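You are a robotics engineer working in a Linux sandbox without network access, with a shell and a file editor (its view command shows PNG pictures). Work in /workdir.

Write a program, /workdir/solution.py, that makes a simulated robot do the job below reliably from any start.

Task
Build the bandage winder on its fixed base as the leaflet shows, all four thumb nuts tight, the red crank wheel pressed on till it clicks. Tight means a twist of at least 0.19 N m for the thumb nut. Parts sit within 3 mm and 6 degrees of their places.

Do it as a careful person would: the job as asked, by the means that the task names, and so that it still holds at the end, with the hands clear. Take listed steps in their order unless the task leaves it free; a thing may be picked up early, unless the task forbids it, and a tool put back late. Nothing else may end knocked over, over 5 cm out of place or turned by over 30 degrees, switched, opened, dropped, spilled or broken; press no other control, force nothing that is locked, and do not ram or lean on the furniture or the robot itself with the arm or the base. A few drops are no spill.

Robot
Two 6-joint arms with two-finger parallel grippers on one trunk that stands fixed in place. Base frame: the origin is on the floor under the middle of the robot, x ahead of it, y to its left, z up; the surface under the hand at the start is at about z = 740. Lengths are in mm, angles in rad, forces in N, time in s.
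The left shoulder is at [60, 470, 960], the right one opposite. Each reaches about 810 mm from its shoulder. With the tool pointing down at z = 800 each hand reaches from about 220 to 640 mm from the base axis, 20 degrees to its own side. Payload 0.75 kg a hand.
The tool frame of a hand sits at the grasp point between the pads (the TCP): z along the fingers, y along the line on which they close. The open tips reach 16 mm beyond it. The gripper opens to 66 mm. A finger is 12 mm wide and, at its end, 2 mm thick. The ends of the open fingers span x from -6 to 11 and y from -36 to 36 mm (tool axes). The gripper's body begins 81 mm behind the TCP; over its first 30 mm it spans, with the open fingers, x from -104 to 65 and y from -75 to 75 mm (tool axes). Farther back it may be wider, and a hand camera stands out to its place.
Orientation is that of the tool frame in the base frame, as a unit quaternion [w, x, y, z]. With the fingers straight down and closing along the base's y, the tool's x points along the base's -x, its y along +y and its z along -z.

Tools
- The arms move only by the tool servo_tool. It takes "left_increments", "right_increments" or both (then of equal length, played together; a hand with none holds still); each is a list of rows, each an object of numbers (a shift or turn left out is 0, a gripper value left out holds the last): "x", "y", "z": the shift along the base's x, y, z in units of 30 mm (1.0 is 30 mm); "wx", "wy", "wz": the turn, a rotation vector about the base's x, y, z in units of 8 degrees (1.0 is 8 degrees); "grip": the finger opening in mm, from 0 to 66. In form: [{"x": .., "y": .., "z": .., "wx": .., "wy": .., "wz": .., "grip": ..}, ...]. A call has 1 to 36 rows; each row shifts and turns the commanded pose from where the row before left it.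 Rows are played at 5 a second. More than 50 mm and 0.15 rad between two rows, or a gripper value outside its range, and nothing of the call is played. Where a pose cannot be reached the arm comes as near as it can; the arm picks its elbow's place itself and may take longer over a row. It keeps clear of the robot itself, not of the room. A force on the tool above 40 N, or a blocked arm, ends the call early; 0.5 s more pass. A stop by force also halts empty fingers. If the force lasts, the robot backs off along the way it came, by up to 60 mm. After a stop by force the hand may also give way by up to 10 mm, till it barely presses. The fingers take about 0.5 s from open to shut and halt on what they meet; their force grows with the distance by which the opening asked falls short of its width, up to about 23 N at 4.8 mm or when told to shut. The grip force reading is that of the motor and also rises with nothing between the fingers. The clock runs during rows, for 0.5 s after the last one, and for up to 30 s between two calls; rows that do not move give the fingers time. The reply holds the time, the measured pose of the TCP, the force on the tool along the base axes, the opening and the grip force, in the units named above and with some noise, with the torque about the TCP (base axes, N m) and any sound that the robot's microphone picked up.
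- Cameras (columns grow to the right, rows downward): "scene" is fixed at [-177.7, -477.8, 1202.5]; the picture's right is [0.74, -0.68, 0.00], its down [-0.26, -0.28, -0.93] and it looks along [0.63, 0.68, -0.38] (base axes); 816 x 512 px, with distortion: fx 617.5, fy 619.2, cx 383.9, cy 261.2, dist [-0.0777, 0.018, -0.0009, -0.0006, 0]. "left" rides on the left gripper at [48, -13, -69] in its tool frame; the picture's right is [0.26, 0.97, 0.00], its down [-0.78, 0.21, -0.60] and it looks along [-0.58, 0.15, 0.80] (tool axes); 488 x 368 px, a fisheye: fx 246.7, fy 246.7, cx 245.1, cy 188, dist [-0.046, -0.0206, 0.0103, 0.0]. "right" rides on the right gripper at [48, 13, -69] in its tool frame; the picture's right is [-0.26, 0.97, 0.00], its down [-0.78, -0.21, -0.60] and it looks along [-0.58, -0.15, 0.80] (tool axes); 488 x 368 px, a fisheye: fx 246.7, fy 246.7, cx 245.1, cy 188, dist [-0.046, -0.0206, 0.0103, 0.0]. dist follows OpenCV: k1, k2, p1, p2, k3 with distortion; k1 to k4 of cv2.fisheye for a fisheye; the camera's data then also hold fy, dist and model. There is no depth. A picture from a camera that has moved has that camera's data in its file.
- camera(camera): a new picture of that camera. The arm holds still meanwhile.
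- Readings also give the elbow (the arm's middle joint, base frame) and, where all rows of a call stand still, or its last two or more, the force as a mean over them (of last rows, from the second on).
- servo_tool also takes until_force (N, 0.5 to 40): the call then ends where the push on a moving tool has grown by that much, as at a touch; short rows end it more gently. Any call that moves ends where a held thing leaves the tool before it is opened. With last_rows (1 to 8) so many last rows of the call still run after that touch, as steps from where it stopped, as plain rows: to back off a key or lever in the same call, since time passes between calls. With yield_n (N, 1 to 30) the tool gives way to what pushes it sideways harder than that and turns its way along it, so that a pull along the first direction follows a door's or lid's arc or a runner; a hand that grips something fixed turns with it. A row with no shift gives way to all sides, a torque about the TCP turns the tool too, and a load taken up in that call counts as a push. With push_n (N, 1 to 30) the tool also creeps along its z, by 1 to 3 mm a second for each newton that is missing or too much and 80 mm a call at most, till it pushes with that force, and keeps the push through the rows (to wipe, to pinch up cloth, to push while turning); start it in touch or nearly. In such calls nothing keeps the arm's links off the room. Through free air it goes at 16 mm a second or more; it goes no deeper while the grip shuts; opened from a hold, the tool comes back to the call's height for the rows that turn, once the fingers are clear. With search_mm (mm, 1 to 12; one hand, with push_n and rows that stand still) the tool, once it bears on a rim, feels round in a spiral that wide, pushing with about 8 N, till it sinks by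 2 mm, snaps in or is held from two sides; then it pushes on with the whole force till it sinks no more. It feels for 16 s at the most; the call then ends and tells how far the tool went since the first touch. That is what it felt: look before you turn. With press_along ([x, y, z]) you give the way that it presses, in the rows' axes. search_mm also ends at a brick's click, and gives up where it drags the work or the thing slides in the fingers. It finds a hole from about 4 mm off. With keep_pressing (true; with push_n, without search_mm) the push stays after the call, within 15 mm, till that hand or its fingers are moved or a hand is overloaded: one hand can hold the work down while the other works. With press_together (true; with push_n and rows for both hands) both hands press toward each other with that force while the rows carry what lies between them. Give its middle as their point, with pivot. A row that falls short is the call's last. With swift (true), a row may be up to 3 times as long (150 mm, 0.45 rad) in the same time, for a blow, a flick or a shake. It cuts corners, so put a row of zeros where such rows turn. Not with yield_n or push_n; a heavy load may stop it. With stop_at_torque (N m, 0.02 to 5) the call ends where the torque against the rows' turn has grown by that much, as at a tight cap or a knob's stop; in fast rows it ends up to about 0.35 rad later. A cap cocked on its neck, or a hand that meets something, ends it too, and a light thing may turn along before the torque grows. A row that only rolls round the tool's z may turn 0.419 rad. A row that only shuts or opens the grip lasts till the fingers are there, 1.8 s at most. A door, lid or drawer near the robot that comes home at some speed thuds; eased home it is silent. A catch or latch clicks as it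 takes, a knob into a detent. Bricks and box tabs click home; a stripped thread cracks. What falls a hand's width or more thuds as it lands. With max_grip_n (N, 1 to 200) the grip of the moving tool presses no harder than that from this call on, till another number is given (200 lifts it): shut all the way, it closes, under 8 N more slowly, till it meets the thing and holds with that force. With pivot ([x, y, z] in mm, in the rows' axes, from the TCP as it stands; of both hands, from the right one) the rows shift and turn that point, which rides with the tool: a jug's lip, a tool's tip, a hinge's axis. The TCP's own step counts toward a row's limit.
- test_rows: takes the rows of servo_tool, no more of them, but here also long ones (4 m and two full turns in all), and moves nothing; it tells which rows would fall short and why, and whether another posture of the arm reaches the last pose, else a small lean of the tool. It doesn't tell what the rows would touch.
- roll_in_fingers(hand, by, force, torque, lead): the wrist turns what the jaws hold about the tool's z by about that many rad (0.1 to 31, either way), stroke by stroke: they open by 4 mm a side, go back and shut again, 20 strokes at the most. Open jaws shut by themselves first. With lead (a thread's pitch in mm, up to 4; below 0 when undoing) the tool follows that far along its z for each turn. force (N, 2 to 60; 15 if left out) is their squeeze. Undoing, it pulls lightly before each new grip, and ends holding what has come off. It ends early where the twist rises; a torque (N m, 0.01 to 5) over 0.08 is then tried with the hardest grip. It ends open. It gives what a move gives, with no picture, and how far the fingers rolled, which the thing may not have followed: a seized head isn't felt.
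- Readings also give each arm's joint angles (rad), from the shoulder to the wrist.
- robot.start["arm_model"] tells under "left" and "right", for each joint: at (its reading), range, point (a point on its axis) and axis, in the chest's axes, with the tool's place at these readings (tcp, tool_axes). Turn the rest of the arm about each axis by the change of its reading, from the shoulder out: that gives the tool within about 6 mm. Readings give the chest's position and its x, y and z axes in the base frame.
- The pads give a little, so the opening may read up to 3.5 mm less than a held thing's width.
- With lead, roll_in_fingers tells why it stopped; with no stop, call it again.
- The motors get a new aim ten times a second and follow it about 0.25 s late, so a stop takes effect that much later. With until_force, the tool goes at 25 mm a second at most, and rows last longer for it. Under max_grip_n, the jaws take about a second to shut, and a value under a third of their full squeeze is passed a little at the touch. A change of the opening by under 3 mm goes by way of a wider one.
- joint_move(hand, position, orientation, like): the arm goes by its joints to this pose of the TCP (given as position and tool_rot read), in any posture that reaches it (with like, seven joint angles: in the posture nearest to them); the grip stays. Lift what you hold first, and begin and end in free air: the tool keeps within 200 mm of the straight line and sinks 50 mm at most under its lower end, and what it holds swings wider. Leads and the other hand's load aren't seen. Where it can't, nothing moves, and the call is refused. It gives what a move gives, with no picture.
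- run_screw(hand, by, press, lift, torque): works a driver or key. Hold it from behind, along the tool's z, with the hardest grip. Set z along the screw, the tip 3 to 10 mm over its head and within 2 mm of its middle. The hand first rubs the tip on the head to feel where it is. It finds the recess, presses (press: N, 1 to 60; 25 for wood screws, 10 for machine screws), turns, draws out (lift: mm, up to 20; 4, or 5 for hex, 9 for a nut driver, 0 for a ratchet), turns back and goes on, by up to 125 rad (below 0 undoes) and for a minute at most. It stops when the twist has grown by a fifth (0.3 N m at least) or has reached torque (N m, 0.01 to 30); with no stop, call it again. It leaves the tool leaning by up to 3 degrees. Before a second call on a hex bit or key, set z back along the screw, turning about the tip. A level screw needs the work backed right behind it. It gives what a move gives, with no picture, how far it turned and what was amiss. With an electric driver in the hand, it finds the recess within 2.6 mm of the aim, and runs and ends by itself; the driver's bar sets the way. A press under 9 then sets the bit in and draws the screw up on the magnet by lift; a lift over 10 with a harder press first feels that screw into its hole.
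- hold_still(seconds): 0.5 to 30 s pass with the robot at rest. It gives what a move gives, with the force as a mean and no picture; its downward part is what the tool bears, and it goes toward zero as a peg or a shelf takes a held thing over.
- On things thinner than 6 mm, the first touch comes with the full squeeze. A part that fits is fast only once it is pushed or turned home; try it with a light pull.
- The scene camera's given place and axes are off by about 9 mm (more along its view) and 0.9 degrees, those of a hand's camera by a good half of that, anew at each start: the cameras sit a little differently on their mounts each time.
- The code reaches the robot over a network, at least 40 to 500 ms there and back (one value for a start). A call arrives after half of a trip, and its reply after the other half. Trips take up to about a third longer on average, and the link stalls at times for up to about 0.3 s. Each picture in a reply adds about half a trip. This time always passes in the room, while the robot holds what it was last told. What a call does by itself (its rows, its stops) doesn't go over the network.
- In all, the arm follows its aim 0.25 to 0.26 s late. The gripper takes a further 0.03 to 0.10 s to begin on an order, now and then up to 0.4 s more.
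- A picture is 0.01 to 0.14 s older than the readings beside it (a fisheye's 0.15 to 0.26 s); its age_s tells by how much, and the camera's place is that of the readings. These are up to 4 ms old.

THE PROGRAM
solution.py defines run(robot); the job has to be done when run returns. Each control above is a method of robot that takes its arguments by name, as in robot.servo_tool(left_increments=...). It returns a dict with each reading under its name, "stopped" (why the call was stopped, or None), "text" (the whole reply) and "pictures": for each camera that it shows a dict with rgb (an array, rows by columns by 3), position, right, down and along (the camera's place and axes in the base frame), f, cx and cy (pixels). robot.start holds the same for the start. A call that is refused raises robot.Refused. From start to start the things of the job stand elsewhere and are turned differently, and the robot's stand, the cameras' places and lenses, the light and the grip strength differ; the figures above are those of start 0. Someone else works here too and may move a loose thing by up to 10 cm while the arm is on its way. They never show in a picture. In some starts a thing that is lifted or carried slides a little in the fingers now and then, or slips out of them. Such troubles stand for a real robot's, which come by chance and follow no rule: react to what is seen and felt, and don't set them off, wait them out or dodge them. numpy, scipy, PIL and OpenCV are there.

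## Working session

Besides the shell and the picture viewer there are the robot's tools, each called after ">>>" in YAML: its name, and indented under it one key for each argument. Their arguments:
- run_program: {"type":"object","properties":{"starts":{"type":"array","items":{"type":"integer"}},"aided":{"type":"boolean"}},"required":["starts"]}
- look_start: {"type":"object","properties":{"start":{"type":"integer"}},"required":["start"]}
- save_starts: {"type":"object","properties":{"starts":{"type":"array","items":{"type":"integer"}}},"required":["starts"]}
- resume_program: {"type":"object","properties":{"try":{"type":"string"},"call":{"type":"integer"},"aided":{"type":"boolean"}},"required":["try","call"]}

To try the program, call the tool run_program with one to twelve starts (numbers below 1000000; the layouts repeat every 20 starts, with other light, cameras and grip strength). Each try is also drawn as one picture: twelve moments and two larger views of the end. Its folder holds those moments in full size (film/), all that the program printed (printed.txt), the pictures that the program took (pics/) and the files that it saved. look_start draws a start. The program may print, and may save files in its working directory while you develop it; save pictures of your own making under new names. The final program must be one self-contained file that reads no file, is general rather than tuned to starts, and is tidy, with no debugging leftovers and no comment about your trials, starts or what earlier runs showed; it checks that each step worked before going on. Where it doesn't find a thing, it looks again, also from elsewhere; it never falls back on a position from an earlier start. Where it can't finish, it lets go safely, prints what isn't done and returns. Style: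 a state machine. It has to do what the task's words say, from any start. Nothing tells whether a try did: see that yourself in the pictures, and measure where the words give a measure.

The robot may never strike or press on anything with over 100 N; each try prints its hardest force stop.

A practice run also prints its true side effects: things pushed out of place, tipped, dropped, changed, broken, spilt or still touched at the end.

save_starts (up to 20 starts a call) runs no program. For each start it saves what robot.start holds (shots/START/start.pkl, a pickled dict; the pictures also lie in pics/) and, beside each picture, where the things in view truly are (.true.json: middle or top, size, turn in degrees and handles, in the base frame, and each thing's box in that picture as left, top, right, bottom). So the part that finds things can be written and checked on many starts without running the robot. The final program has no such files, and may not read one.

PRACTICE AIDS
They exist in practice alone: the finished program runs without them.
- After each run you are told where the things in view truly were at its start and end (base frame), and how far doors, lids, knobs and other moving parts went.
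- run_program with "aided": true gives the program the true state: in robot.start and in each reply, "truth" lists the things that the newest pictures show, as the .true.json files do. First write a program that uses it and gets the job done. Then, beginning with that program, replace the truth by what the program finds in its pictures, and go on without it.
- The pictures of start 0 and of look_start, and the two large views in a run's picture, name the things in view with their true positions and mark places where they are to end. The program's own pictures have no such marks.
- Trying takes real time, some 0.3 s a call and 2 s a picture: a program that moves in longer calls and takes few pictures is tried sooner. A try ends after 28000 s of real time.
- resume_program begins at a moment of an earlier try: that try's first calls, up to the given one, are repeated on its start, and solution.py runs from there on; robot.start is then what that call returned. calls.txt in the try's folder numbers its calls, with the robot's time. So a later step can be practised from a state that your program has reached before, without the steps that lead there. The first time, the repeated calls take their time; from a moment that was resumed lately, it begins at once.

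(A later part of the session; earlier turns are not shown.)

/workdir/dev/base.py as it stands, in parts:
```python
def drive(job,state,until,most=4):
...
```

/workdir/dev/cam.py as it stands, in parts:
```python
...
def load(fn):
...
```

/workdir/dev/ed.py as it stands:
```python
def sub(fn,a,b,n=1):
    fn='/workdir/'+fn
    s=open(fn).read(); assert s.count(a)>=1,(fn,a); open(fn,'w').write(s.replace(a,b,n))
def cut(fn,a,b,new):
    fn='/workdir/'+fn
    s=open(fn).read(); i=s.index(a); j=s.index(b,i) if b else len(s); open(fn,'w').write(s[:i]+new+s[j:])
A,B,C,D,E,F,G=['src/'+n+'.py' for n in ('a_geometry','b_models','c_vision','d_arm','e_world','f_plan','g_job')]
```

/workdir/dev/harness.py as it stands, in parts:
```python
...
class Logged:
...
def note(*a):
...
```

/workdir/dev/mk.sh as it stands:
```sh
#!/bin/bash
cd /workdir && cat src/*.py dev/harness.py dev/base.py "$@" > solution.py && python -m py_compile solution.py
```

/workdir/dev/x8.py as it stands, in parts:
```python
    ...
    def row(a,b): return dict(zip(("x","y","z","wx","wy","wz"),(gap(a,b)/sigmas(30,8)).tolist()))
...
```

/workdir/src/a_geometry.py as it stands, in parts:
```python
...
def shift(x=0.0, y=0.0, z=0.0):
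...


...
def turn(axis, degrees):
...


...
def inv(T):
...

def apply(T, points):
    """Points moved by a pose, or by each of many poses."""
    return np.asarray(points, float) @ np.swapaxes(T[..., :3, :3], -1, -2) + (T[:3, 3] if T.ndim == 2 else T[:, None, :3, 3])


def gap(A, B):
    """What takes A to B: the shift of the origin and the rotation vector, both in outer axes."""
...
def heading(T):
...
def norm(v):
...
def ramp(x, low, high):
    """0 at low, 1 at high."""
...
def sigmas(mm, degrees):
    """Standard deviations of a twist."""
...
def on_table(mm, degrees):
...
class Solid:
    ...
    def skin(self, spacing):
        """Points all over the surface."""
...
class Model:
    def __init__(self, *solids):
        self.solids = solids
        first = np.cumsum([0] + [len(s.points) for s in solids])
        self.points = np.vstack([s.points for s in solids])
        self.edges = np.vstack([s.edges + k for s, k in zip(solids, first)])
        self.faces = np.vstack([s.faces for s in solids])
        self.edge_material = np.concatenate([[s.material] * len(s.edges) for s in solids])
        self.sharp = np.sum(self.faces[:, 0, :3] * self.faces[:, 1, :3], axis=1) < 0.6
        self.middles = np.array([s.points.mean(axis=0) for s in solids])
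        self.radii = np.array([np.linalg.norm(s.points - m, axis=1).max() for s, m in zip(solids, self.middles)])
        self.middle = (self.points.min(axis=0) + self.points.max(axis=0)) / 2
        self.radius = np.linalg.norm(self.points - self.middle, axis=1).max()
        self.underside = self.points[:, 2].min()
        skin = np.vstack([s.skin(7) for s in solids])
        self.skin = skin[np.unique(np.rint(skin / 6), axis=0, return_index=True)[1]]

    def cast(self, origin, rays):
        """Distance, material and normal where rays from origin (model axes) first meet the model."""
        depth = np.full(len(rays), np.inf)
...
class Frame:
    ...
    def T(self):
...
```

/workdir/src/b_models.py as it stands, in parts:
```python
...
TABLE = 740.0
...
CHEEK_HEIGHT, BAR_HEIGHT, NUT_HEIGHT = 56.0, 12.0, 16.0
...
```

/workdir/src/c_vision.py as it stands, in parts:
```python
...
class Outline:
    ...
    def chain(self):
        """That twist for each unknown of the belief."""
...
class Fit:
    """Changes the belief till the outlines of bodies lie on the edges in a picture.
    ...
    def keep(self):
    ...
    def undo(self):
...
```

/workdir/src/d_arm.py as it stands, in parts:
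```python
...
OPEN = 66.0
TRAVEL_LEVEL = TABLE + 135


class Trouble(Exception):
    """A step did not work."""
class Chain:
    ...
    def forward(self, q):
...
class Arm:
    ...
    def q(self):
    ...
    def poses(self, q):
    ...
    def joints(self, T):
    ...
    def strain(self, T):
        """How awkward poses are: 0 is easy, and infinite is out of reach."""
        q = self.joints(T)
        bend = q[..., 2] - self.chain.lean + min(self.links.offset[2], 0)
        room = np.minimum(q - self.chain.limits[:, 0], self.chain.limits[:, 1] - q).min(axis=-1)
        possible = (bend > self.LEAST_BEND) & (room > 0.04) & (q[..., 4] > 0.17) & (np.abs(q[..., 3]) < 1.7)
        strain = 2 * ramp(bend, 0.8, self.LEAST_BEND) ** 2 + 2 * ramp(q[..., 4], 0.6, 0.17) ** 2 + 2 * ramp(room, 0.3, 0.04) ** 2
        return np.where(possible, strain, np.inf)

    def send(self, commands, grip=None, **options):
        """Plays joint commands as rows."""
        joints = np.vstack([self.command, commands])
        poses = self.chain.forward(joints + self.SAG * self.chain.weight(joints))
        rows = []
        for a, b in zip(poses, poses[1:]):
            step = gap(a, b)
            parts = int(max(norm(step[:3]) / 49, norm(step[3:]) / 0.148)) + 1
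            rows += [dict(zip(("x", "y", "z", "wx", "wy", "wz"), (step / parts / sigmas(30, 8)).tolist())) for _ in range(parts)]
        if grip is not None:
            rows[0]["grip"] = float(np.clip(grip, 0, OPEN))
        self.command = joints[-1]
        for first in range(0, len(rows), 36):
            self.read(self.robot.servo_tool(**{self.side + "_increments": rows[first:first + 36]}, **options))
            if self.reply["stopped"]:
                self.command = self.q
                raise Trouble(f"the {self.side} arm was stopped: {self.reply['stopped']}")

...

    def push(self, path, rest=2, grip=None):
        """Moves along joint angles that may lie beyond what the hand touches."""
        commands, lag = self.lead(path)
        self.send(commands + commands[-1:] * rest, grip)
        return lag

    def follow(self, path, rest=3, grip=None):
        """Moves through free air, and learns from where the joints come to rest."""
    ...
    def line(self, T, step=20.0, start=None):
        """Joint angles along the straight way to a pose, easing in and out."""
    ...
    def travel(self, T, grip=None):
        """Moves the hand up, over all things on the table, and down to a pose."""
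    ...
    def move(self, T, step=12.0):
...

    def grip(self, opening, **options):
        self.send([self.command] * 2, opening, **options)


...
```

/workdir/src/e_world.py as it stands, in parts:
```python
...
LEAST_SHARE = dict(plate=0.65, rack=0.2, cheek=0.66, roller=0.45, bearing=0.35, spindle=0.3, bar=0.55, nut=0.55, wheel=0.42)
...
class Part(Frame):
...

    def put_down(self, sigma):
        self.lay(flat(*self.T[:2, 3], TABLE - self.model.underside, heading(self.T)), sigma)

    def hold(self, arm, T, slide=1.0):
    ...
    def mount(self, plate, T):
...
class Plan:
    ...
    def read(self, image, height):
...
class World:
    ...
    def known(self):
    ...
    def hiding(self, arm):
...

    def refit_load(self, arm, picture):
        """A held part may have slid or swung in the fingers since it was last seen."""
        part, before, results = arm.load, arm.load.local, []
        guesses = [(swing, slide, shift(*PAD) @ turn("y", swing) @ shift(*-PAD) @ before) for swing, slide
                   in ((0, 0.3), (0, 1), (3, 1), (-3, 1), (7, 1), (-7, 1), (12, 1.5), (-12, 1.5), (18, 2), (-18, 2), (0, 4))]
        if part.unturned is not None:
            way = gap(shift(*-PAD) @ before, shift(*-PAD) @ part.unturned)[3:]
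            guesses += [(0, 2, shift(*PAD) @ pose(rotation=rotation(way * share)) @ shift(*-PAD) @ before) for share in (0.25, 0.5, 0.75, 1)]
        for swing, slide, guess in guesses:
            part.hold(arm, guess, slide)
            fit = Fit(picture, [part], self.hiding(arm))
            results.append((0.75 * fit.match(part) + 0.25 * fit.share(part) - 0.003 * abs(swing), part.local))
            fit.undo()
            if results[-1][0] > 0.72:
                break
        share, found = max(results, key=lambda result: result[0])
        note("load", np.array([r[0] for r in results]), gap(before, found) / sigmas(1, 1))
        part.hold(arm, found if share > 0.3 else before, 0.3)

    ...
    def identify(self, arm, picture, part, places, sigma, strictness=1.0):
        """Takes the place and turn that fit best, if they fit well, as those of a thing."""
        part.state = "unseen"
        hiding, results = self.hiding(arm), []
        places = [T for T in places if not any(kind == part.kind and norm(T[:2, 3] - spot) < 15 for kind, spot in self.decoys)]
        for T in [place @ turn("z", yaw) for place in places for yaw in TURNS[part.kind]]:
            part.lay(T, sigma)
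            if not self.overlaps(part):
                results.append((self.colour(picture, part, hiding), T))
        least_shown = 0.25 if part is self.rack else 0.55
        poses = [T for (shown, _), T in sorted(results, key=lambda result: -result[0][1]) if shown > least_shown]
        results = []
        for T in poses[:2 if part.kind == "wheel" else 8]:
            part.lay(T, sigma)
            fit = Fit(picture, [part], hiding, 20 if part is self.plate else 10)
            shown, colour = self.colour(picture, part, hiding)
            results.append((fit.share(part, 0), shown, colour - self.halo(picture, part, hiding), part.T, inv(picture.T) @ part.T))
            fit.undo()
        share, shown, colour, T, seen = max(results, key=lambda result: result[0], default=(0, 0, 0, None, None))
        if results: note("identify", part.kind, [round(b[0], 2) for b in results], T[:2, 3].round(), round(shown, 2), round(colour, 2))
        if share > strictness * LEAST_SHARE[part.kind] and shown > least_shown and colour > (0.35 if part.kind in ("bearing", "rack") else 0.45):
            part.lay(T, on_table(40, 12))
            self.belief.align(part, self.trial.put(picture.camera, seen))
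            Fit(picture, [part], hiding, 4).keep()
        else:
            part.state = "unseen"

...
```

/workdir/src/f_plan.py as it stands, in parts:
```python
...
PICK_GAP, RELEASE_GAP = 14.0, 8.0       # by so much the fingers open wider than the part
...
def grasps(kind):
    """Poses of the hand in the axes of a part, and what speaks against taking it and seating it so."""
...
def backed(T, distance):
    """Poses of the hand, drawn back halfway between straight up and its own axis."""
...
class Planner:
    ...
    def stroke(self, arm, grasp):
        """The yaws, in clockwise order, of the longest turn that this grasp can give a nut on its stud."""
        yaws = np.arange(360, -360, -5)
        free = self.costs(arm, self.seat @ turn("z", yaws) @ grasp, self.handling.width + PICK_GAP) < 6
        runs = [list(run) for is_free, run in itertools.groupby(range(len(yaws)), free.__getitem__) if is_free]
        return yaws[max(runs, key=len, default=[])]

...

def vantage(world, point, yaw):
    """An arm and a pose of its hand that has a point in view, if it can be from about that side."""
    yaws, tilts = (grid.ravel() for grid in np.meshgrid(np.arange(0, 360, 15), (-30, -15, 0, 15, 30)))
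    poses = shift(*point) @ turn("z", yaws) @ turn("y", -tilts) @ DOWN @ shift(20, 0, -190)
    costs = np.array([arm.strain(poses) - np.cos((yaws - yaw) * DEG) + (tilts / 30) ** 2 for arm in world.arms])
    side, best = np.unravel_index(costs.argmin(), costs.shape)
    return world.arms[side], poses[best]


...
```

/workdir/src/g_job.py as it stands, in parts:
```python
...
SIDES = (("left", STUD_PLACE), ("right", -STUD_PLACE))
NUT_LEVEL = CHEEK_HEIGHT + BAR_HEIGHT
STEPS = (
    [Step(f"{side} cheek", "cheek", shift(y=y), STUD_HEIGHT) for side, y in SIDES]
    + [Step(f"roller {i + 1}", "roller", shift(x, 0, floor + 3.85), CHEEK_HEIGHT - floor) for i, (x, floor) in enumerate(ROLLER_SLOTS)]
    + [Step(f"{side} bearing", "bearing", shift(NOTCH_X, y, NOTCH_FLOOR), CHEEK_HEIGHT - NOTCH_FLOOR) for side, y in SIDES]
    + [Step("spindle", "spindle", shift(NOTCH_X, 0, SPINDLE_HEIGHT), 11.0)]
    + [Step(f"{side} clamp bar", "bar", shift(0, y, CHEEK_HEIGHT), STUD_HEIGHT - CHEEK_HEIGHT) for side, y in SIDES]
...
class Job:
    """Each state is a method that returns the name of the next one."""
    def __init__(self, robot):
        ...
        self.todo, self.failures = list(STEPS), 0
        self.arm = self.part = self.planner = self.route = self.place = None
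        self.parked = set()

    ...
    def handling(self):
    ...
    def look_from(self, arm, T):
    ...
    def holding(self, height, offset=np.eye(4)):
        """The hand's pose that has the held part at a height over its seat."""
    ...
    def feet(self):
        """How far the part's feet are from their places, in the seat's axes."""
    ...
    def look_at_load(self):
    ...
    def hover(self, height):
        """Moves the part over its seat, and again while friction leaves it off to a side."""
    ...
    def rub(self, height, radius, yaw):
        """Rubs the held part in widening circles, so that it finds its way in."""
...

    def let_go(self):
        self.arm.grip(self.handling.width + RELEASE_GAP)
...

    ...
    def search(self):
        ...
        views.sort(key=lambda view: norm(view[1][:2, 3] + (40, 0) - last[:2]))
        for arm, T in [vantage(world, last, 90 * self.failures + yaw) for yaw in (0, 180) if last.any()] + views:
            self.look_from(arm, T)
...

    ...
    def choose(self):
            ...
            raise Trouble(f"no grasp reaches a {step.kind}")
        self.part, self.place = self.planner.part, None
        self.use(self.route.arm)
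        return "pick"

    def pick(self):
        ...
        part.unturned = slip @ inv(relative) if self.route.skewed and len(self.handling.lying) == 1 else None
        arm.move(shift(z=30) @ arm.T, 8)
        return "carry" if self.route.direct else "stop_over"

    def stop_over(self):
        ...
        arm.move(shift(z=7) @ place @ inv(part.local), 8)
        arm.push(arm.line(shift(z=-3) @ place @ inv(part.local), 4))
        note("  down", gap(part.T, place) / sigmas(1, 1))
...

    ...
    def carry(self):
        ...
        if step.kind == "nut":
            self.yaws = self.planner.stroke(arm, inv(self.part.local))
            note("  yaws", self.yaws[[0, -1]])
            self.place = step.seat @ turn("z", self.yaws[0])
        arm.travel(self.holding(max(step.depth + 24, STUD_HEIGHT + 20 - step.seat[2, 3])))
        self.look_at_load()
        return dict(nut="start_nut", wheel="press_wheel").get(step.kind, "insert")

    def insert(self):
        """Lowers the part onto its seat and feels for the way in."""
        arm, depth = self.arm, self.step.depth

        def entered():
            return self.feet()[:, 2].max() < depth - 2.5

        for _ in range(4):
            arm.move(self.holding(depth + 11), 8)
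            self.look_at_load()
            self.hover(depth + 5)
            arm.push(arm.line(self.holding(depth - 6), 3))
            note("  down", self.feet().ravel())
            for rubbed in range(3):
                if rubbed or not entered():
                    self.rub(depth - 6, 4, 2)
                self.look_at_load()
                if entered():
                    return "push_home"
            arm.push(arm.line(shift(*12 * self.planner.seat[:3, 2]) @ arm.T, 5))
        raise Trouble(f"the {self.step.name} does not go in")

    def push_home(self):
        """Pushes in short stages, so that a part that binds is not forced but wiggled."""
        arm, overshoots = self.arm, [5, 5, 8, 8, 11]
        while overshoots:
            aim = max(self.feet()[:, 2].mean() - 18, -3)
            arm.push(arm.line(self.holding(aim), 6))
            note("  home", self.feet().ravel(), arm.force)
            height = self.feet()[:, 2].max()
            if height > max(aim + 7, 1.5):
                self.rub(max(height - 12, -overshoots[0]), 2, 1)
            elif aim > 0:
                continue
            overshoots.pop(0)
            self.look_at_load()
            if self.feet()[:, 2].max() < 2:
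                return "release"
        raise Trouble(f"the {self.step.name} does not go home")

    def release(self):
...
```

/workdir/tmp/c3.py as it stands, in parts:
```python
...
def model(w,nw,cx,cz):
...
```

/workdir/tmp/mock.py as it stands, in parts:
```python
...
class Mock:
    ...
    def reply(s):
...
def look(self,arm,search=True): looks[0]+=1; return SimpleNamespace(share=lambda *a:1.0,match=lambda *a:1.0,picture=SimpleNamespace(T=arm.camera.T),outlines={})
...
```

```bash
cd /workdir && cat > tmp/e1.py <<'EOF'
exec(open('/workdir/dev/ed.py').read())
sub(A,'''T[:3, 3] if T.ndim == 2 else T[:, None, :3, 3])''','''T[:3, 3] if T.ndim == 2 else T[..., None, :3, 3])''')
# deck
sub(D,'''TRAVEL_LEVEL = TABLE + 135
''','''TRAVEL_LEVEL = TABLE + 135
DECK_FRONT, DECK_TOP = 180.0, 858.0     # the robot's own deck, which a hand has to keep clear of
''')
sub(D,'''        possible = (bend > self.LEAST_BEND) & (room > 0.04) & (q[..., 4] > 0.17) & (np.abs(q[..., 3]) < 1.7)
        strain = 2 * ramp(bend, 0.8, self.LEAST_BEND) ** 2 + 2 * ramp(q[..., 4], 0.6, 0.17) ** 2 + 2 * ramp(room, 0.3, 0.04) ** 2
        return np.where(possible, strain, np.inf)
''','''        possible = (bend > self.LEAST_BEND) & (room > 0.04) & (q[..., 4] > 0.17) & (np.abs(q[..., 3]) < 1.7)
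        near, deck = possible & (T[..., 0, 3] < DECK_FRONT + 230), np.full(bend.shape, np.inf)
        points = apply(self.chain.shoulder @ self.chain.forward(q[near]), self.body.model.hull)
        deck[near] = np.maximum(points[..., 0] - DECK_FRONT, points[..., 2] - DECK_TOP).min(axis=-1)
        terms = ramp(bend, 0.8, self.LEAST_BEND), ramp(q[..., 4], 0.6, 0.17), ramp(room, 0.3, 0.04), ramp(deck, 30, 6)
        return np.where(possible & (deck > 6), 2 * np.sum(np.square(terms), axis=0), np.inf)
''')
sub(A,'''        self.skin = skin[np.unique(np.rint(skin / 6), axis=0, return_index=True)[1]]
''','''        self.skin = skin[np.unique(np.rint(skin / 6), axis=0, return_index=True)[1]]
        self.hull = np.vstack([self.points, self.points[self.edges].mean(axis=1)])
        self.hull = self.hull[np.unique(np.rint(self.hull / 25), axis=0, return_index=True)[1]]
''')
sub(D,'''        rows = []
        for a, b''','''        rows = [] if grip is None else [dict(grip=float(np.clip(grip, 0, OPEN)))]
        for a, b''')
sub(D,'''        if grip is not None:
            rows[0]["grip"] = float(np.clip(grip, 0, OPEN))
''','')
sub(D,'''        """Plays joint commands as rows."""''','''        """Plays joint commands as rows, once the fingers have gone to the opening grip."""''')
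sub(D,'''    def push(self, path, rest=2, grip=None):''','''    def push(self, path, rest=2, grip=None, **options):''')
sub(D,'''commands[-1:] * rest, grip)''','''commands[-1:] * rest, grip, **options)''')
sub(D,'''    def grip(self, opening, **options):
        self.send([self.command] * 2, opening, **options)''','''    def grip(self, opening):
        self.send([self.command], opening)''')
# world
sub(E,'''    def put_down(self, sigma):''','''    def nudge(self, sigma):
        """It may have been moved by about that much."""
        self.belief.P[self.slots, self.slots] += np.diag((sigma / np.maximum(self.sigma, 1e-9)) ** 2)

    def put_down(self, sigma):''')
sub(E,'''        if share > strictness * LEAST_SHARE[part.kind] and shown > least_shown and colour > (0.35 if part.kind in ("bearing", "rack") else 0.45):''',
'''        least_colour = 0.35 if part.kind in ("bearing", "rack") else 0.45
        if share > strictness * LEAST_SHARE[part.kind] and shown > least_shown and colour > strictness * least_colour:''')
sub(E,'''    def refit_load(self''','''    def unsettle(self, part):
        """Taking a part may have nudged those around it."""
        for other in self.known():
            if other.state == "loose" and other is not self.plate and norm(other.T[:2, 3] - part.T[:2, 3]) < part.model.radius + 50:
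                other.nudge(on_table(2.5, 1.5))

    def find_mounted(self, arm, picture, part, places):
        """Takes the best fitting of several poses on the plate as that of a part, and tells how well it fits."""
        results = []
        for place in places:
            part.mount(self.plate, place)
            fit = Fit(picture, [part], self.hiding(arm))
            results.append((fit.match(part), place))
            fit.undo()
        part.mount(self.plate, max(results, key=lambda result: result[0])[1])
        fit = Fit(picture, [part], self.hiding(arm))
        fit.keep()
        return fit.match(part)

    def refit_load(self''')
# job
sub(G,'''        self.arm = self.part = self.planner = self.route = self.place = None
''','''        self.arm = self.part = self.planner = self.route = self.place = self.grasp = None
        self.tight = False
''')
sub(G,'''        self.part, self.place = self.planner.part, None
''','''        self.part, self.place, self.tight = self.planner.part, None, False
''')
sub(G,'''        arm.move(shift(z=30) @ arm.T, 8)
        return "carry" if''','''        world.unsettle(part)
        arm.move(shift(z=30) @ arm.T, 8)
        return "carry" if''')
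sub(G,'''arm.push(arm.line(shift(z=-3) @ place''','''arm.push(arm.line(shift(z=-1.5) @ place''')
sub(G,'''        self.place = None
        cost, place''','''        self.place, self.failures = None, self.failures + 1
        cost, place''')
sub(G,'''            self.yaws = self.planner.stroke(arm, inv(self.part.local))
            note("  yaws", self.yaws[[0, -1]])
            self.place = step.seat @ turn("z", self.yaws[0])
''','''            self.place = step.seat @ turn("z", self.planner.stroke(arm, inv(self.part.local))[0])
''')
sub(G,'''        return dict(nut="start_nut", wheel="press_wheel").get(step.kind, "insert")''','''        return "insert"''')
sub(F,'''        """The yaws, in clockwise order, of the longest turn that this grasp can give a nut on its stud."""''',
'''        """The first and last yaw of the longest clockwise turn that this grasp can give a nut on its stud."""''')
sub(F,'''        return yaws[max(runs, key=len, default=[])]''','''        if not runs:
            raise Trouble("the hand cannot turn the nut")
        return yaws[max(runs, key=len)][[0, -1]]''')
sub(G,'''    def let_go(self):''','''    def round_stud(self, height, start, end, pace=8.0):
        """Joint angles that take the hand round a nut's stud from one yaw to another, by pace degrees a row."""
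        rows = np.arange(int(abs(end - start) / pace) + 3)
        speeds = np.minimum(1 + np.minimum(rows, rows[::-1]), 3)
        yaws = start + (end - start) * np.cumsum(speeds) / speeds.sum()
        return self.arm.joints(self.world.plate.T @ self.step.seat @ shift(z=height) @ turn("z", yaws) @ self.grasp)

    def approach(self, grasp):
        """Brings the open fingers round a part that is on the plate."""
        arm, part = self.arm, self.part
        arm.travel(backed(part.T @ grasp, 35), grip=self.handling.width + PICK_GAP)
        self.world.look(arm, search=False)
        arm.move(backed(part.T @ grasp, 7), 8)
        arm.push(arm.line(part.T @ grasp, 4))

    def let_go(self):''')
cut(G,'    def insert(self):',None,'''    def insert(self):
        """Brings the part onto its seat and feels for the way in."""
        arm, depth, kind = self.arm, self.step.depth, self.step.kind
        lead_in, radius, yaw = dict(nut=(1.3, 2.5, 0), wheel=(2.5, 4, 0)).get(kind, (2.5, 4, 2))

        def entered():
            return self.feet()[:, 2].max() < depth - lead_in

        for _ in range(4):
            arm.move(self.holding(depth + 11), 8)
            self.look_at_load()
            self.hover(depth + 5)
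            arm.push(arm.line(self.holding(depth - 6), 3))
            note("  down", self.feet().ravel(), arm.force)
            for rubbed in range(3):
                if rubbed or not entered():
                    self.rub(depth - 6, radius, yaw)
                self.look_at_load()
                if entered():
                    return dict(nut="start_nut", wheel="press_wheel").get(kind, "push_home")
            arm.push(arm.line(shift(*12 * self.planner.seat[:3, 2]) @ arm.T, 5))
        raise Trouble(f"the {self.step.name} does not go in")

    def push_home(self):
        """Pushes in short stages, so that a part that binds is not forced but wiggled."""
        arm, overshoots = self.arm, [5, 5, 8, 8, 11]
        while overshoots:
            aim = max(self.feet()[:, 2].mean() - 18, -3)
            arm.push(arm.line(self.holding(aim), 6))
            note("  home", self.feet().ravel(), arm.force)
            height = self.feet()[:, 2].max()
            if height > max(aim + 7, 1.5):
                self.rub(max(height - 12, -overshoots[0]), 2, 1)
            elif aim > 0:
                continue
            overshoots.pop(0)
            self.look_at_load()
            if self.feet()[:, 2].max() < 5 and self.feet()[:, 2].mean() < 3.5:
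                return "release"
        raise Trouble(f"the {self.step.name} does not go home")

    def start_nut(self):
        """Gives the nut its first turn, pressing it onto the thread."""
        self.grasp, start = inv(self.part.local), heading(self.place)
        first, last = self.planner.stroke(self.arm, self.grasp)
        start += 360 * round((first - start) / 360)
        note("  yaws", start, first, last)
        self.arm.push(self.round_stud(self.feet()[0, 2] - 4, start, last))
        self.place = self.step.seat @ turn("z", last)
        return "release"

    def tighten(self):
        """Turns the nut stroke by stroke till it stands fast against the twist that is asked for."""
        world, arm, part, seat = self.world, self.arm, self.part, self.step.seat
        self.grasp = self.planner.grasps[self.planner.onward[arm].argmin()]
        first, last = self.planner.stroke(arm, self.grasp)
        height, turned, unwatched = self.feet()[0, 2], 0.0, 0.0
        note("  tighten", first, last, self.grasp[:3, 2], height)
        part.mount(world.plate, seat @ shift(z=height))
        self.approach(turn("z", first) @ self.grasp)
        while turned < 360 * (self.step.depth / PITCH + 1):
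            nearly_down = height - PITCH * (first - last) / 360 < 1.6
            try:
                arm.push(self.round_stud(height - 1, first, last, 3.0 if nearly_down else 8.0), 1, 0, stop_at_torque=TWIST)
            except Trouble:
                note("  stop", arm.reply["stopped"])
            stopped, angle = arm.reply["stopped"], (first + 8 - heading(inv(world.plate.T @ seat) @ arm.T @ inv(self.grasp))) % 360 - 8
            note("  stroke", angle, height, arm.width, arm.force, arm.torque)
            if arm.width < self.handling.width - 5:
                raise Trouble(f"the fingers lost the {self.step.name}")
            if stopped and nearly_down and angle < 15:
                self.tight = True
                break
            turned, unwatched, height = turned + max(angle, 30), unwatched + angle, height - PITCH * angle / 360
            arm.follow(self.round_stud(height, first - angle, first), 2, self.handling.width + PICK_GAP)
            if unwatched > 300 or stopped:
                part.mount(world.plate, seat @ shift(z=height))
                fit = world.look(arm, search=False)
                note("  nut", fit.match(part), self.feet().ravel(), height)
                height, unwatched = self.feet()[0, 2], 0.0
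                if fit.match(part) < 0.3 or (turned > 900 and height > self.step.depth - 3.2):
                    raise Trouble(f"the {self.step.name} does not run on its thread")
                arm.move(world.plate.T @ seat @ shift(z=height) @ turn("z", first) @ self.grasp, 6)
        else:
            raise Trouble(f"the {self.step.name} does not come tight")
        return "release"

    def release(self):
        arm, part = self.arm, self.part
        self.grasp = inv(part.T) @ arm.T
        height = max(self.feet()[:, 2].mean(), 0) if part.kind in ("nut", "wheel") else 0
        self.let_go()
        part.mount(self.world.plate, self.place @ shift(z=height))
        arm.move(backed(arm.T, 50), 10)
        return "check"

    def check(self):
        """Looks whether the part is in its seat, short of it or not there at all, if need be from several sides."""
        world, arm, part, step = self.world, self.arm, self.part, self.step
        for yaw in (None, 0, 120, 240):
            fit = world.look(arm) if yaw is None else self.look_from(*vantage(world, self.planner.seat[:3, 3], yaw, [arm]))
            match = fit.match(part)
            if match < 0.4:
                places = [self.place @ shift(z=height) for height in np.arange(0, step.depth + 2, 3)]
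                match = world.find_mounted(arm, fit.picture, part, places)
            note("  mounted", match, fit.match(world.plate), self.feet().ravel())
            if match > 0.3 and np.abs(self.feet()[:, :2]).max() < 2.8:
                break
        else:
            part.state, self.place = "unseen", None
            raise Trouble(f"the {step.name} is not in its place")
        if part.kind == "nut" and not self.tight:
            return "tighten"
        if self.feet()[:, 2].max() > 2.2:
            self.failures, self.tight = self.failures + 1, False
            return "tighten" if part.kind == "nut" else "regrip"
        self.todo.pop(0)
        self.failures, self.place = 0, None
        return "choose"

    def regrip(self):
        """Takes hold again of a part that stands short of its seat."""
        arm, part = self.arm, self.part
        self.approach(self.grasp)
        arm.grip(0)
        if abs(arm.width - self.handling.width + 1.5) > 3:
            raise Trouble(f"the fingers missed the {self.step.name}")
        part.hold(arm, inv(arm.T) @ part.T)
        return "press_wheel" if part.kind == "wheel" else "push_home"

    # States: trouble and the end ---------------------------------------------------------------
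    def recover(self):
        """Finds out whether the hand still holds its part, and gets clear."""
        world, arm, part = self.world, self.arm, self.part
        at_seat = self.place is not None and np.abs(self.feet()[:, :2]).max() < 8
        height = self.feet()[:, 2].max() if at_seat else np.inf
        if arm.load and arm.width > self.handling.width - 5:
            if part.kind in ("nut", "wheel") and height < self.step.depth - 1.5:
                return "release"
            arm.push(arm.line(self.holding(self.step.depth + 15) if height < self.step.depth + 10 else shift(z=20) @ arm.T, 6))
            return "stop_over"
        if arm.load and height < self.step.depth + 10:
            return "release"
        if arm.load:
            part.put_down(on_table(5, 5))
            part.state, arm.load, self.place = "unseen", None, None
        arm.grip(max(arm.width + 6, self.handling.width + RELEASE_GAP))
        arm.move(backed(arm.T, 40), 10)
        if self.place is not None:
            return "check"
        world.look(arm)
        return "choose"
''')
sub(G,'''NUT_LEVEL = CHEEK_HEIGHT + BAR_HEIGHT
''','''NUT_LEVEL = CHEEK_HEIGHT + BAR_HEIGHT
PITCH = 1.0
TWIST = 0.25        # N m, with a margin over the 0.19 that make a nut tight
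''')
sub(F,'''def vantage(world, point, yaw):''','''def vantage(arms, point, yaw):''')
sub(F,'''for arm in world.arms])
    side, best''','''for arm in arms])
    side, best''')
sub(F,'''return world.arms[side], poses[best]''','''return arms[side], poses[best]''')
sub(G,'''vantage(world, self.planner.seat[:3, 3], yaw, [arm])''','''vantage([arm], self.planner.seat[:3, 3], yaw)''')
sub(G,'''vantage(world, last,''','''vantage(world.arms, last,''')
EOF
python tmp/e1.py && cat > dev/x9.py <<'EOF'
def tell(job,what):
    a=job.arm; lag=gap(a.chain.forward(a.q),a.chain.forward(a.command))/sigmas(1,1)
    note('  ',what,job.feet().ravel(),'lag',lag,'F',a.force,'T',a.torque,a.width,[l for l in a.reply['text'].split('\n') if not l.startswith(('left','right','time','chest','stops so','truth'))])
def press_wheel(self):
    arm,depth=self.arm,self.step.depth
    for h in (4,-2,-8,-14):
        arm.push(arm.line(self.holding(h),4)); tell(self,'pushed')
        if self.feet()[0,2]<1: break
    arm.push(arm.line(self.holding(-8),4)); tell(self,'pushed'); self.look_at_load()
    arm.push(arm.line(self.holding(6),4)); tell(self,'pulled'); self.look_at_load()
    return 'release'
Job.press_wheel=press_wheel
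_tighten=Job.tighten
def tighten(self):
    out=_tighten(self); arm=self.arm
    yaw=heading(inv(self.world.plate.T@self.step.seat)@arm.T@inv(self.grasp)); h=self.feet()[0,2]; T0=arm.T; tell(self,'curve')
    for k in range(1,14):
        try: arm.push(arm.joints(self.world.plate.T@self.step.seat@shift(z=h)@turn('z',[yaw-1.5*k])@self.grasp),3)
        except Trouble as e: note('stop',e); break
        note('   curve',1.5*k,gap(T0,arm.T)/sigmas(1,1),'F',arm.force,'T',arm.torque,arm.width,arm.reply.get('sound'))
    return out
Job.tighten=tighten
def which(robot):
    import pickle
    return min(range(20),key=lambda i: norm(np.array(pickle.load(open(f'/workdir/shots/{i}/start.pkl','rb'))['right_position'])-robot.start['right_position']))
PLANS={19:(1,9,10,12),11:(1,9,12,10),8:(1,9,10),0:(0,8,11,13),1:(0,1,5,6,7,14),4:(0,1,5,6,7,14),18:(0,1,5,6,7,14),12:(0,1,5,6,7,14),3:(0,1,5,6,7,14),7:(1,9,10),14:(0,1,5,6,7,14)}
def run(robot):
    try:
        i=which(robot); note('START',i)
        job=Job(Logged(robot)); job.todo=[STEPS[k] for k in PLANS[i]]
        drive(job,'survey',('inspect',),4)
    except Exception: note(_tb.format_exc())
EOF
export OMP_NUM_THREADS=1; time X=x9 python tmp/mock.py 1 v 2>&1 | tail -50 | cut -c1-200; python - <<'EOF'
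import pickle,numpy as np
P=np.array([pickle.load(open(f'/workdir/shots/{i}/start.pkl','rb'))['right_position'] for i in range(20)]); print(np.sort(np.linalg.norm(P[:,None]-P,axis=2),axis=1)[:,1].round(1))
EOF
```

```text
  stroke 100.02 -40.84 24.1 [0 0 0] [0 0 0]
  stroke 100.02 -41.12 24.1 [0 0 0] [0 0 0]
  stroke 100.02 -41.4 24.1 [0 0 0] [0 0 0]
  nut 1.0 [  0.     0.   -41.67] -41.67
  stroke 100.02 -41.67 24.1 [0 0 0] [0 0 0]
  stroke 100.02 -41.95 24.1 [0 0 0] [0 0 0]
  stroke 100.02 -42.23 24.1 [0 0 0] [0 0 0]
  nut 1.0 [  0.     0.   -42.51] -42.51
  stroke 100.02 -42.51 24.1 [0 0 0] [0 0 0]
  stroke 100.02 -42.78 24.1 [0 0 0] [0 0 0]
  stroke 100.02 -43.06 24.1 [0 0 0] [0 0 0]
  nut 1.0 [  0.     0.   -43.34] -43.34
  stroke 100.02 -43.34 24.1 [0 0 0] [0 0 0]
  stroke 100.02 -43.62 24.1 [0 0 0] [0 0 0]
  stroke 100.02 -43.9 24.1 [0 0 0] [0 0 0]
  nut 1.0 [  0.     0.   -44.17] -44.17
  stroke 100.02 -44.17 24.1 [0 0 0] [0 0 0]
  stroke 100.02 -44.45 24.1 [0 0 0] [0 0 0]
  stroke 100.02 -44.73 24.1 [0 0 0] [0 0 0]
  nut 1.0 [  0.     0.   -45.01] -45.01
  stroke 100.02 -45.01 24.1 [0 0 0] [0 0 0]
  stroke 100.02 -45.29 24.1 [0 0 0] [0 0 0]
  stroke 100.02 -45.56 24.1 [0 0 0] [0 0 0]
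  nut 1.0 [  0.     0.   -45.84] -45.84
  stroke 100.02 -45.84 24.1 [0 0 0] [0 0 0]
  stroke 100.02 -46.12 24.1 [0 0 0] [0 0 0]
  stroke 100.02 -46.4 24.1 [0 0 0] [0 0 0]
  nut 1.0 [  0.     0.   -46.67] -46.67
  stroke 100.02 -46.67 24.1 [0 0 0] [0 0 0]
  stroke 100.02 -46.95 24.1 [0 0 0] [0 0 0]
  stroke 100.02 -47.23 24.1 [0 0 0] [0 0 0]
  nut 1.0 [  0.     0.   -47.51] -47.51
  stroke 100.02 -47.51 24.1 [0 0 0] [0 0 0]
  stroke 100.02 -47.79 24.1 [0 0 0] [0 0 0]
  stroke 100.02 -48.06 24.1 [0 0 0] [0 0 0]
  nut 1.0 [  0.     0.   -48.34] -48.34
  stroke 100.02 -48.34 24.1 [0 0 0] [0 0 0]
  stroke 100.02 -48.62 24.1 [0 0 0] [0 0 0]
  stroke 100.02 -48.9 24.1 [0 0 0] [0 0 0]
  nut 1.0 [  0.     0.   -49.17] -49.17
  stroke 100.02 -49.17 24.1 [0 0 0] [0 0 0]
  stroke 100.03 -49.45 24.1 [0 0 0] [0 0 0]
  stroke 100.03 -49.73 24.1 [0 0 0] [0 0 0]
  nut 1.0 [  0.     0.   -50.01] -50.01
  stroke 100.03 -50.01 24.1 [0 0 0] [0 0 0]
  stroke 100.02 -50.29 24.1 [0 0 0] [0 0 0]
TROUBLE the far right nut does not come tight
None 5 time 3333.1999999993614 calls 871 looks [171]
no nut was found
check
[21.9  1.3  3.9  1.3 24.9  6.  16.7 10.4  1.8 10.  10.4  6.   7.6  2.1
 10.5 10.5  1.8 16.7  3.9  6. ]
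real	0m52.953s
user	0m47.895s
sys	0m2.559s
```

```bash
cd /workdir && cat tmp/w2.py; export OMP_NUM_THREADS=1; (timeout 500 python tmp/w2.py 2 7 8 12 > tmp/w2a.txt 2>&1 &) ; timeout 500 python tmp/w2.py 14 15 16 > tmp/w2b.txt 2>&1; sleep 45; cat tmp/w2a.txt tmp/w2b.txt | cut -c1-420
```

```text
exec(open('/workdir/dev/tools.py').read())
def tl(T): return int(round(np.arccos(-T[2,2])/DEG))
for i in map(int,sys.argv[1:]):
    w=true_world(i); out=[]; t0=time.time()
    for st in STEPS:
        kind=st.kind; seat=w.plate.T@st.seat
        if not w.of(kind,'loose'): out.append('no '+kind); continue
        txt=''
        for k in range(3):
            r,pl=best_route([Planner(w,p,seat,st.depth) for p in w.of(kind,'loose')])
            txt+=f'{r.arm.side[0]}{tl(r.goal)}:{r.cost:.1f}'+(f'SKEW({np.arcsin(r.goal[2,1])/DEG:.0f},{r.opening:.0f})' if r.skewed else '')
            if r.direct or not np.isfinite(r.cost): break
            c2,P=pl.stopover(r.arm,r.grasp); txt+=f'>({c2:.1f})>'
            pl.part.lay(P,np.zeros(6))
        pl.part.lay(seat,np.zeros(6)); pl.part.state='mounted'; out.append(kind[:2]+' '+txt)
    print(i,round(time.time()-t0),' | '.join(out),flush=True)
2 50 ch l0:0.3 | ch r0:3.2>(0.8)>l20:0.7 | ro l0:0.5 | ro l0:0.8 | ro l0:0.8 | be l10:0.5 | be l22:5.9SKEW(-10,37)>(1.2)>l27:1.0 | sp l10:0.7 | ba r0:3.4>(1.0)>l0:0.9 | ba r20:3.9>(1.2)>l20:1.0 | nu l34:3.0 | nu l20:1.8 | nu r28:2.8 | nu r46:8.1>(1.4)>l0:1.0 | wh l0:4.1>(1.6)>r28:1.5
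7 41 ch r0:2.8>(0.4)>l0:0.3 | ch r20:3.6>(0.8)>l20:0.7 | ro l0:0.5 | ro l0:0.8 | ro l0:0.8 | be l0:0.5 | be l27:2.2 | sp l0:0.7 | ba r0:3.4>(1.1)>l0:0.9 | ba r36:6.4SKEW(-10,30)>(1.3)>l20:1.2 | nu l34:3.0 | nu l10:1.7 | nu r28:2.8 | nu l27:3.8 | wh l0:4.1>(1.7)>r28:1.5
8 45 ch r10:3.0>(0.5)>l10:0.4 | ch r46:2.2 | ro l10:0.8 | ro l0:0.9 | ro l10:1.3 | be l20:0.8 | be l0:10.2>(7.7)>l46:7.6 | sp l28:1.6 | ba r0:3.5>(1.1)>l10:1.0 | ba l40:9.7SKEW(-20,34)>(2.7)>l41:2.6 | nu l49:7.0 | nu l28:3.0 | nu l27:2.5 | nu r0:3.5>(1.2)>l0:1.0 | wh l27:5.1>(2.2)>r35:2.1
12 58 ch r20:3.7>(0.5)>l10:0.4 | ch r28:5.6>(2.4)>r46:2.2 | ro l10:0.8 | ro l0:0.9 | ro l10:1.3 | be l20:0.7 | be l47:17.1SKEW(28,41)>(7.7)>l46:7.5 | sp l28:1.5 | ba r0:3.5>(1.1)>l10:1.0 | ba r41:2.6 | nu r49:7.0 | nu l45:5.3 | nu r27:2.5 | nu r0:3.5>(1.2)>l0:1.0 | wh l0:4.6>(2.2)>r35:2.1
14 52 ch r0:2.8>(0.7)>l10:0.6 | ch r10:3.3>(0.8)>l20:0.7 | ro l0:0.5 | ro l0:0.8 | ro l0:0.8 | be l0:0.5 | be l28:1.2 | sp l10:0.7 | ba r22:4.9SKEW(10,34)>(1.9)>l20:1.4 | ba r39:10.6SKEW(-28,40)>(1.4)>l20:1.1 | nu l34:3.0 | nu l10:1.6 | nu r28:2.8 | nu r0:3.5>(1.2)>l0:1.0 | wh l0:4.0>(1.6)>r28:1.5
15 66 ch l20:1.1 | ch r27:3.7>(0.8)>l20:0.7 | ro l0:0.5 | ro l0:0.8 | ro l0:0.8 | be l30:4.6SKEW(-10,41)>(0.6)>l0:0.5 | be l35:8.1SKEW(-10,48)>(1.2)>l27:1.0 | sp l10:0.7 | ba r0:3.5>(1.0)>l0:0.9 | ba r10:3.7>(1.2)>l20:1.0 | nu l34:3.1 | nu l35:3.5 | nu r28:2.8 | nu r0:3.5>(1.2)>l0:1.0 | wh l10:4.1>(1.7)>r28:1.5
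16 38 ch l27:1.2 | ch r46:3.2 | ro l0:0.5 | ro l0:0.8 | ro l0:0.8 | be l0:0.5 | be l27:1.9 | sp l10:0.6 | ba r0:3.4>(2.5)>l20:1.1 | ba l28:7.2SKEW(-20,34)>(1.2)>l20:1.1 | nu r35:3.1 | nu l0:1.1 | nu r0:1.3 | nu l10:1.1 | wh l10:3.3>(1.0)>r20:0.7
```

```bash
cd /workdir && sed -i 's/^PLANS=.*/WH=(0,1,5,6,7,14); PLANS={19:(1,9,10,12),11:(1,9,12,10),12:(1,9,10),0:(0,8,11,13),14:(0,1,8,9,11),1:WH,4:(0,1,5,6,7,9,14),18:WH,8:WH,15:WH}/' dev/x9.py && dev/mk.sh dev/x9.py
```

```text
(no output)
```

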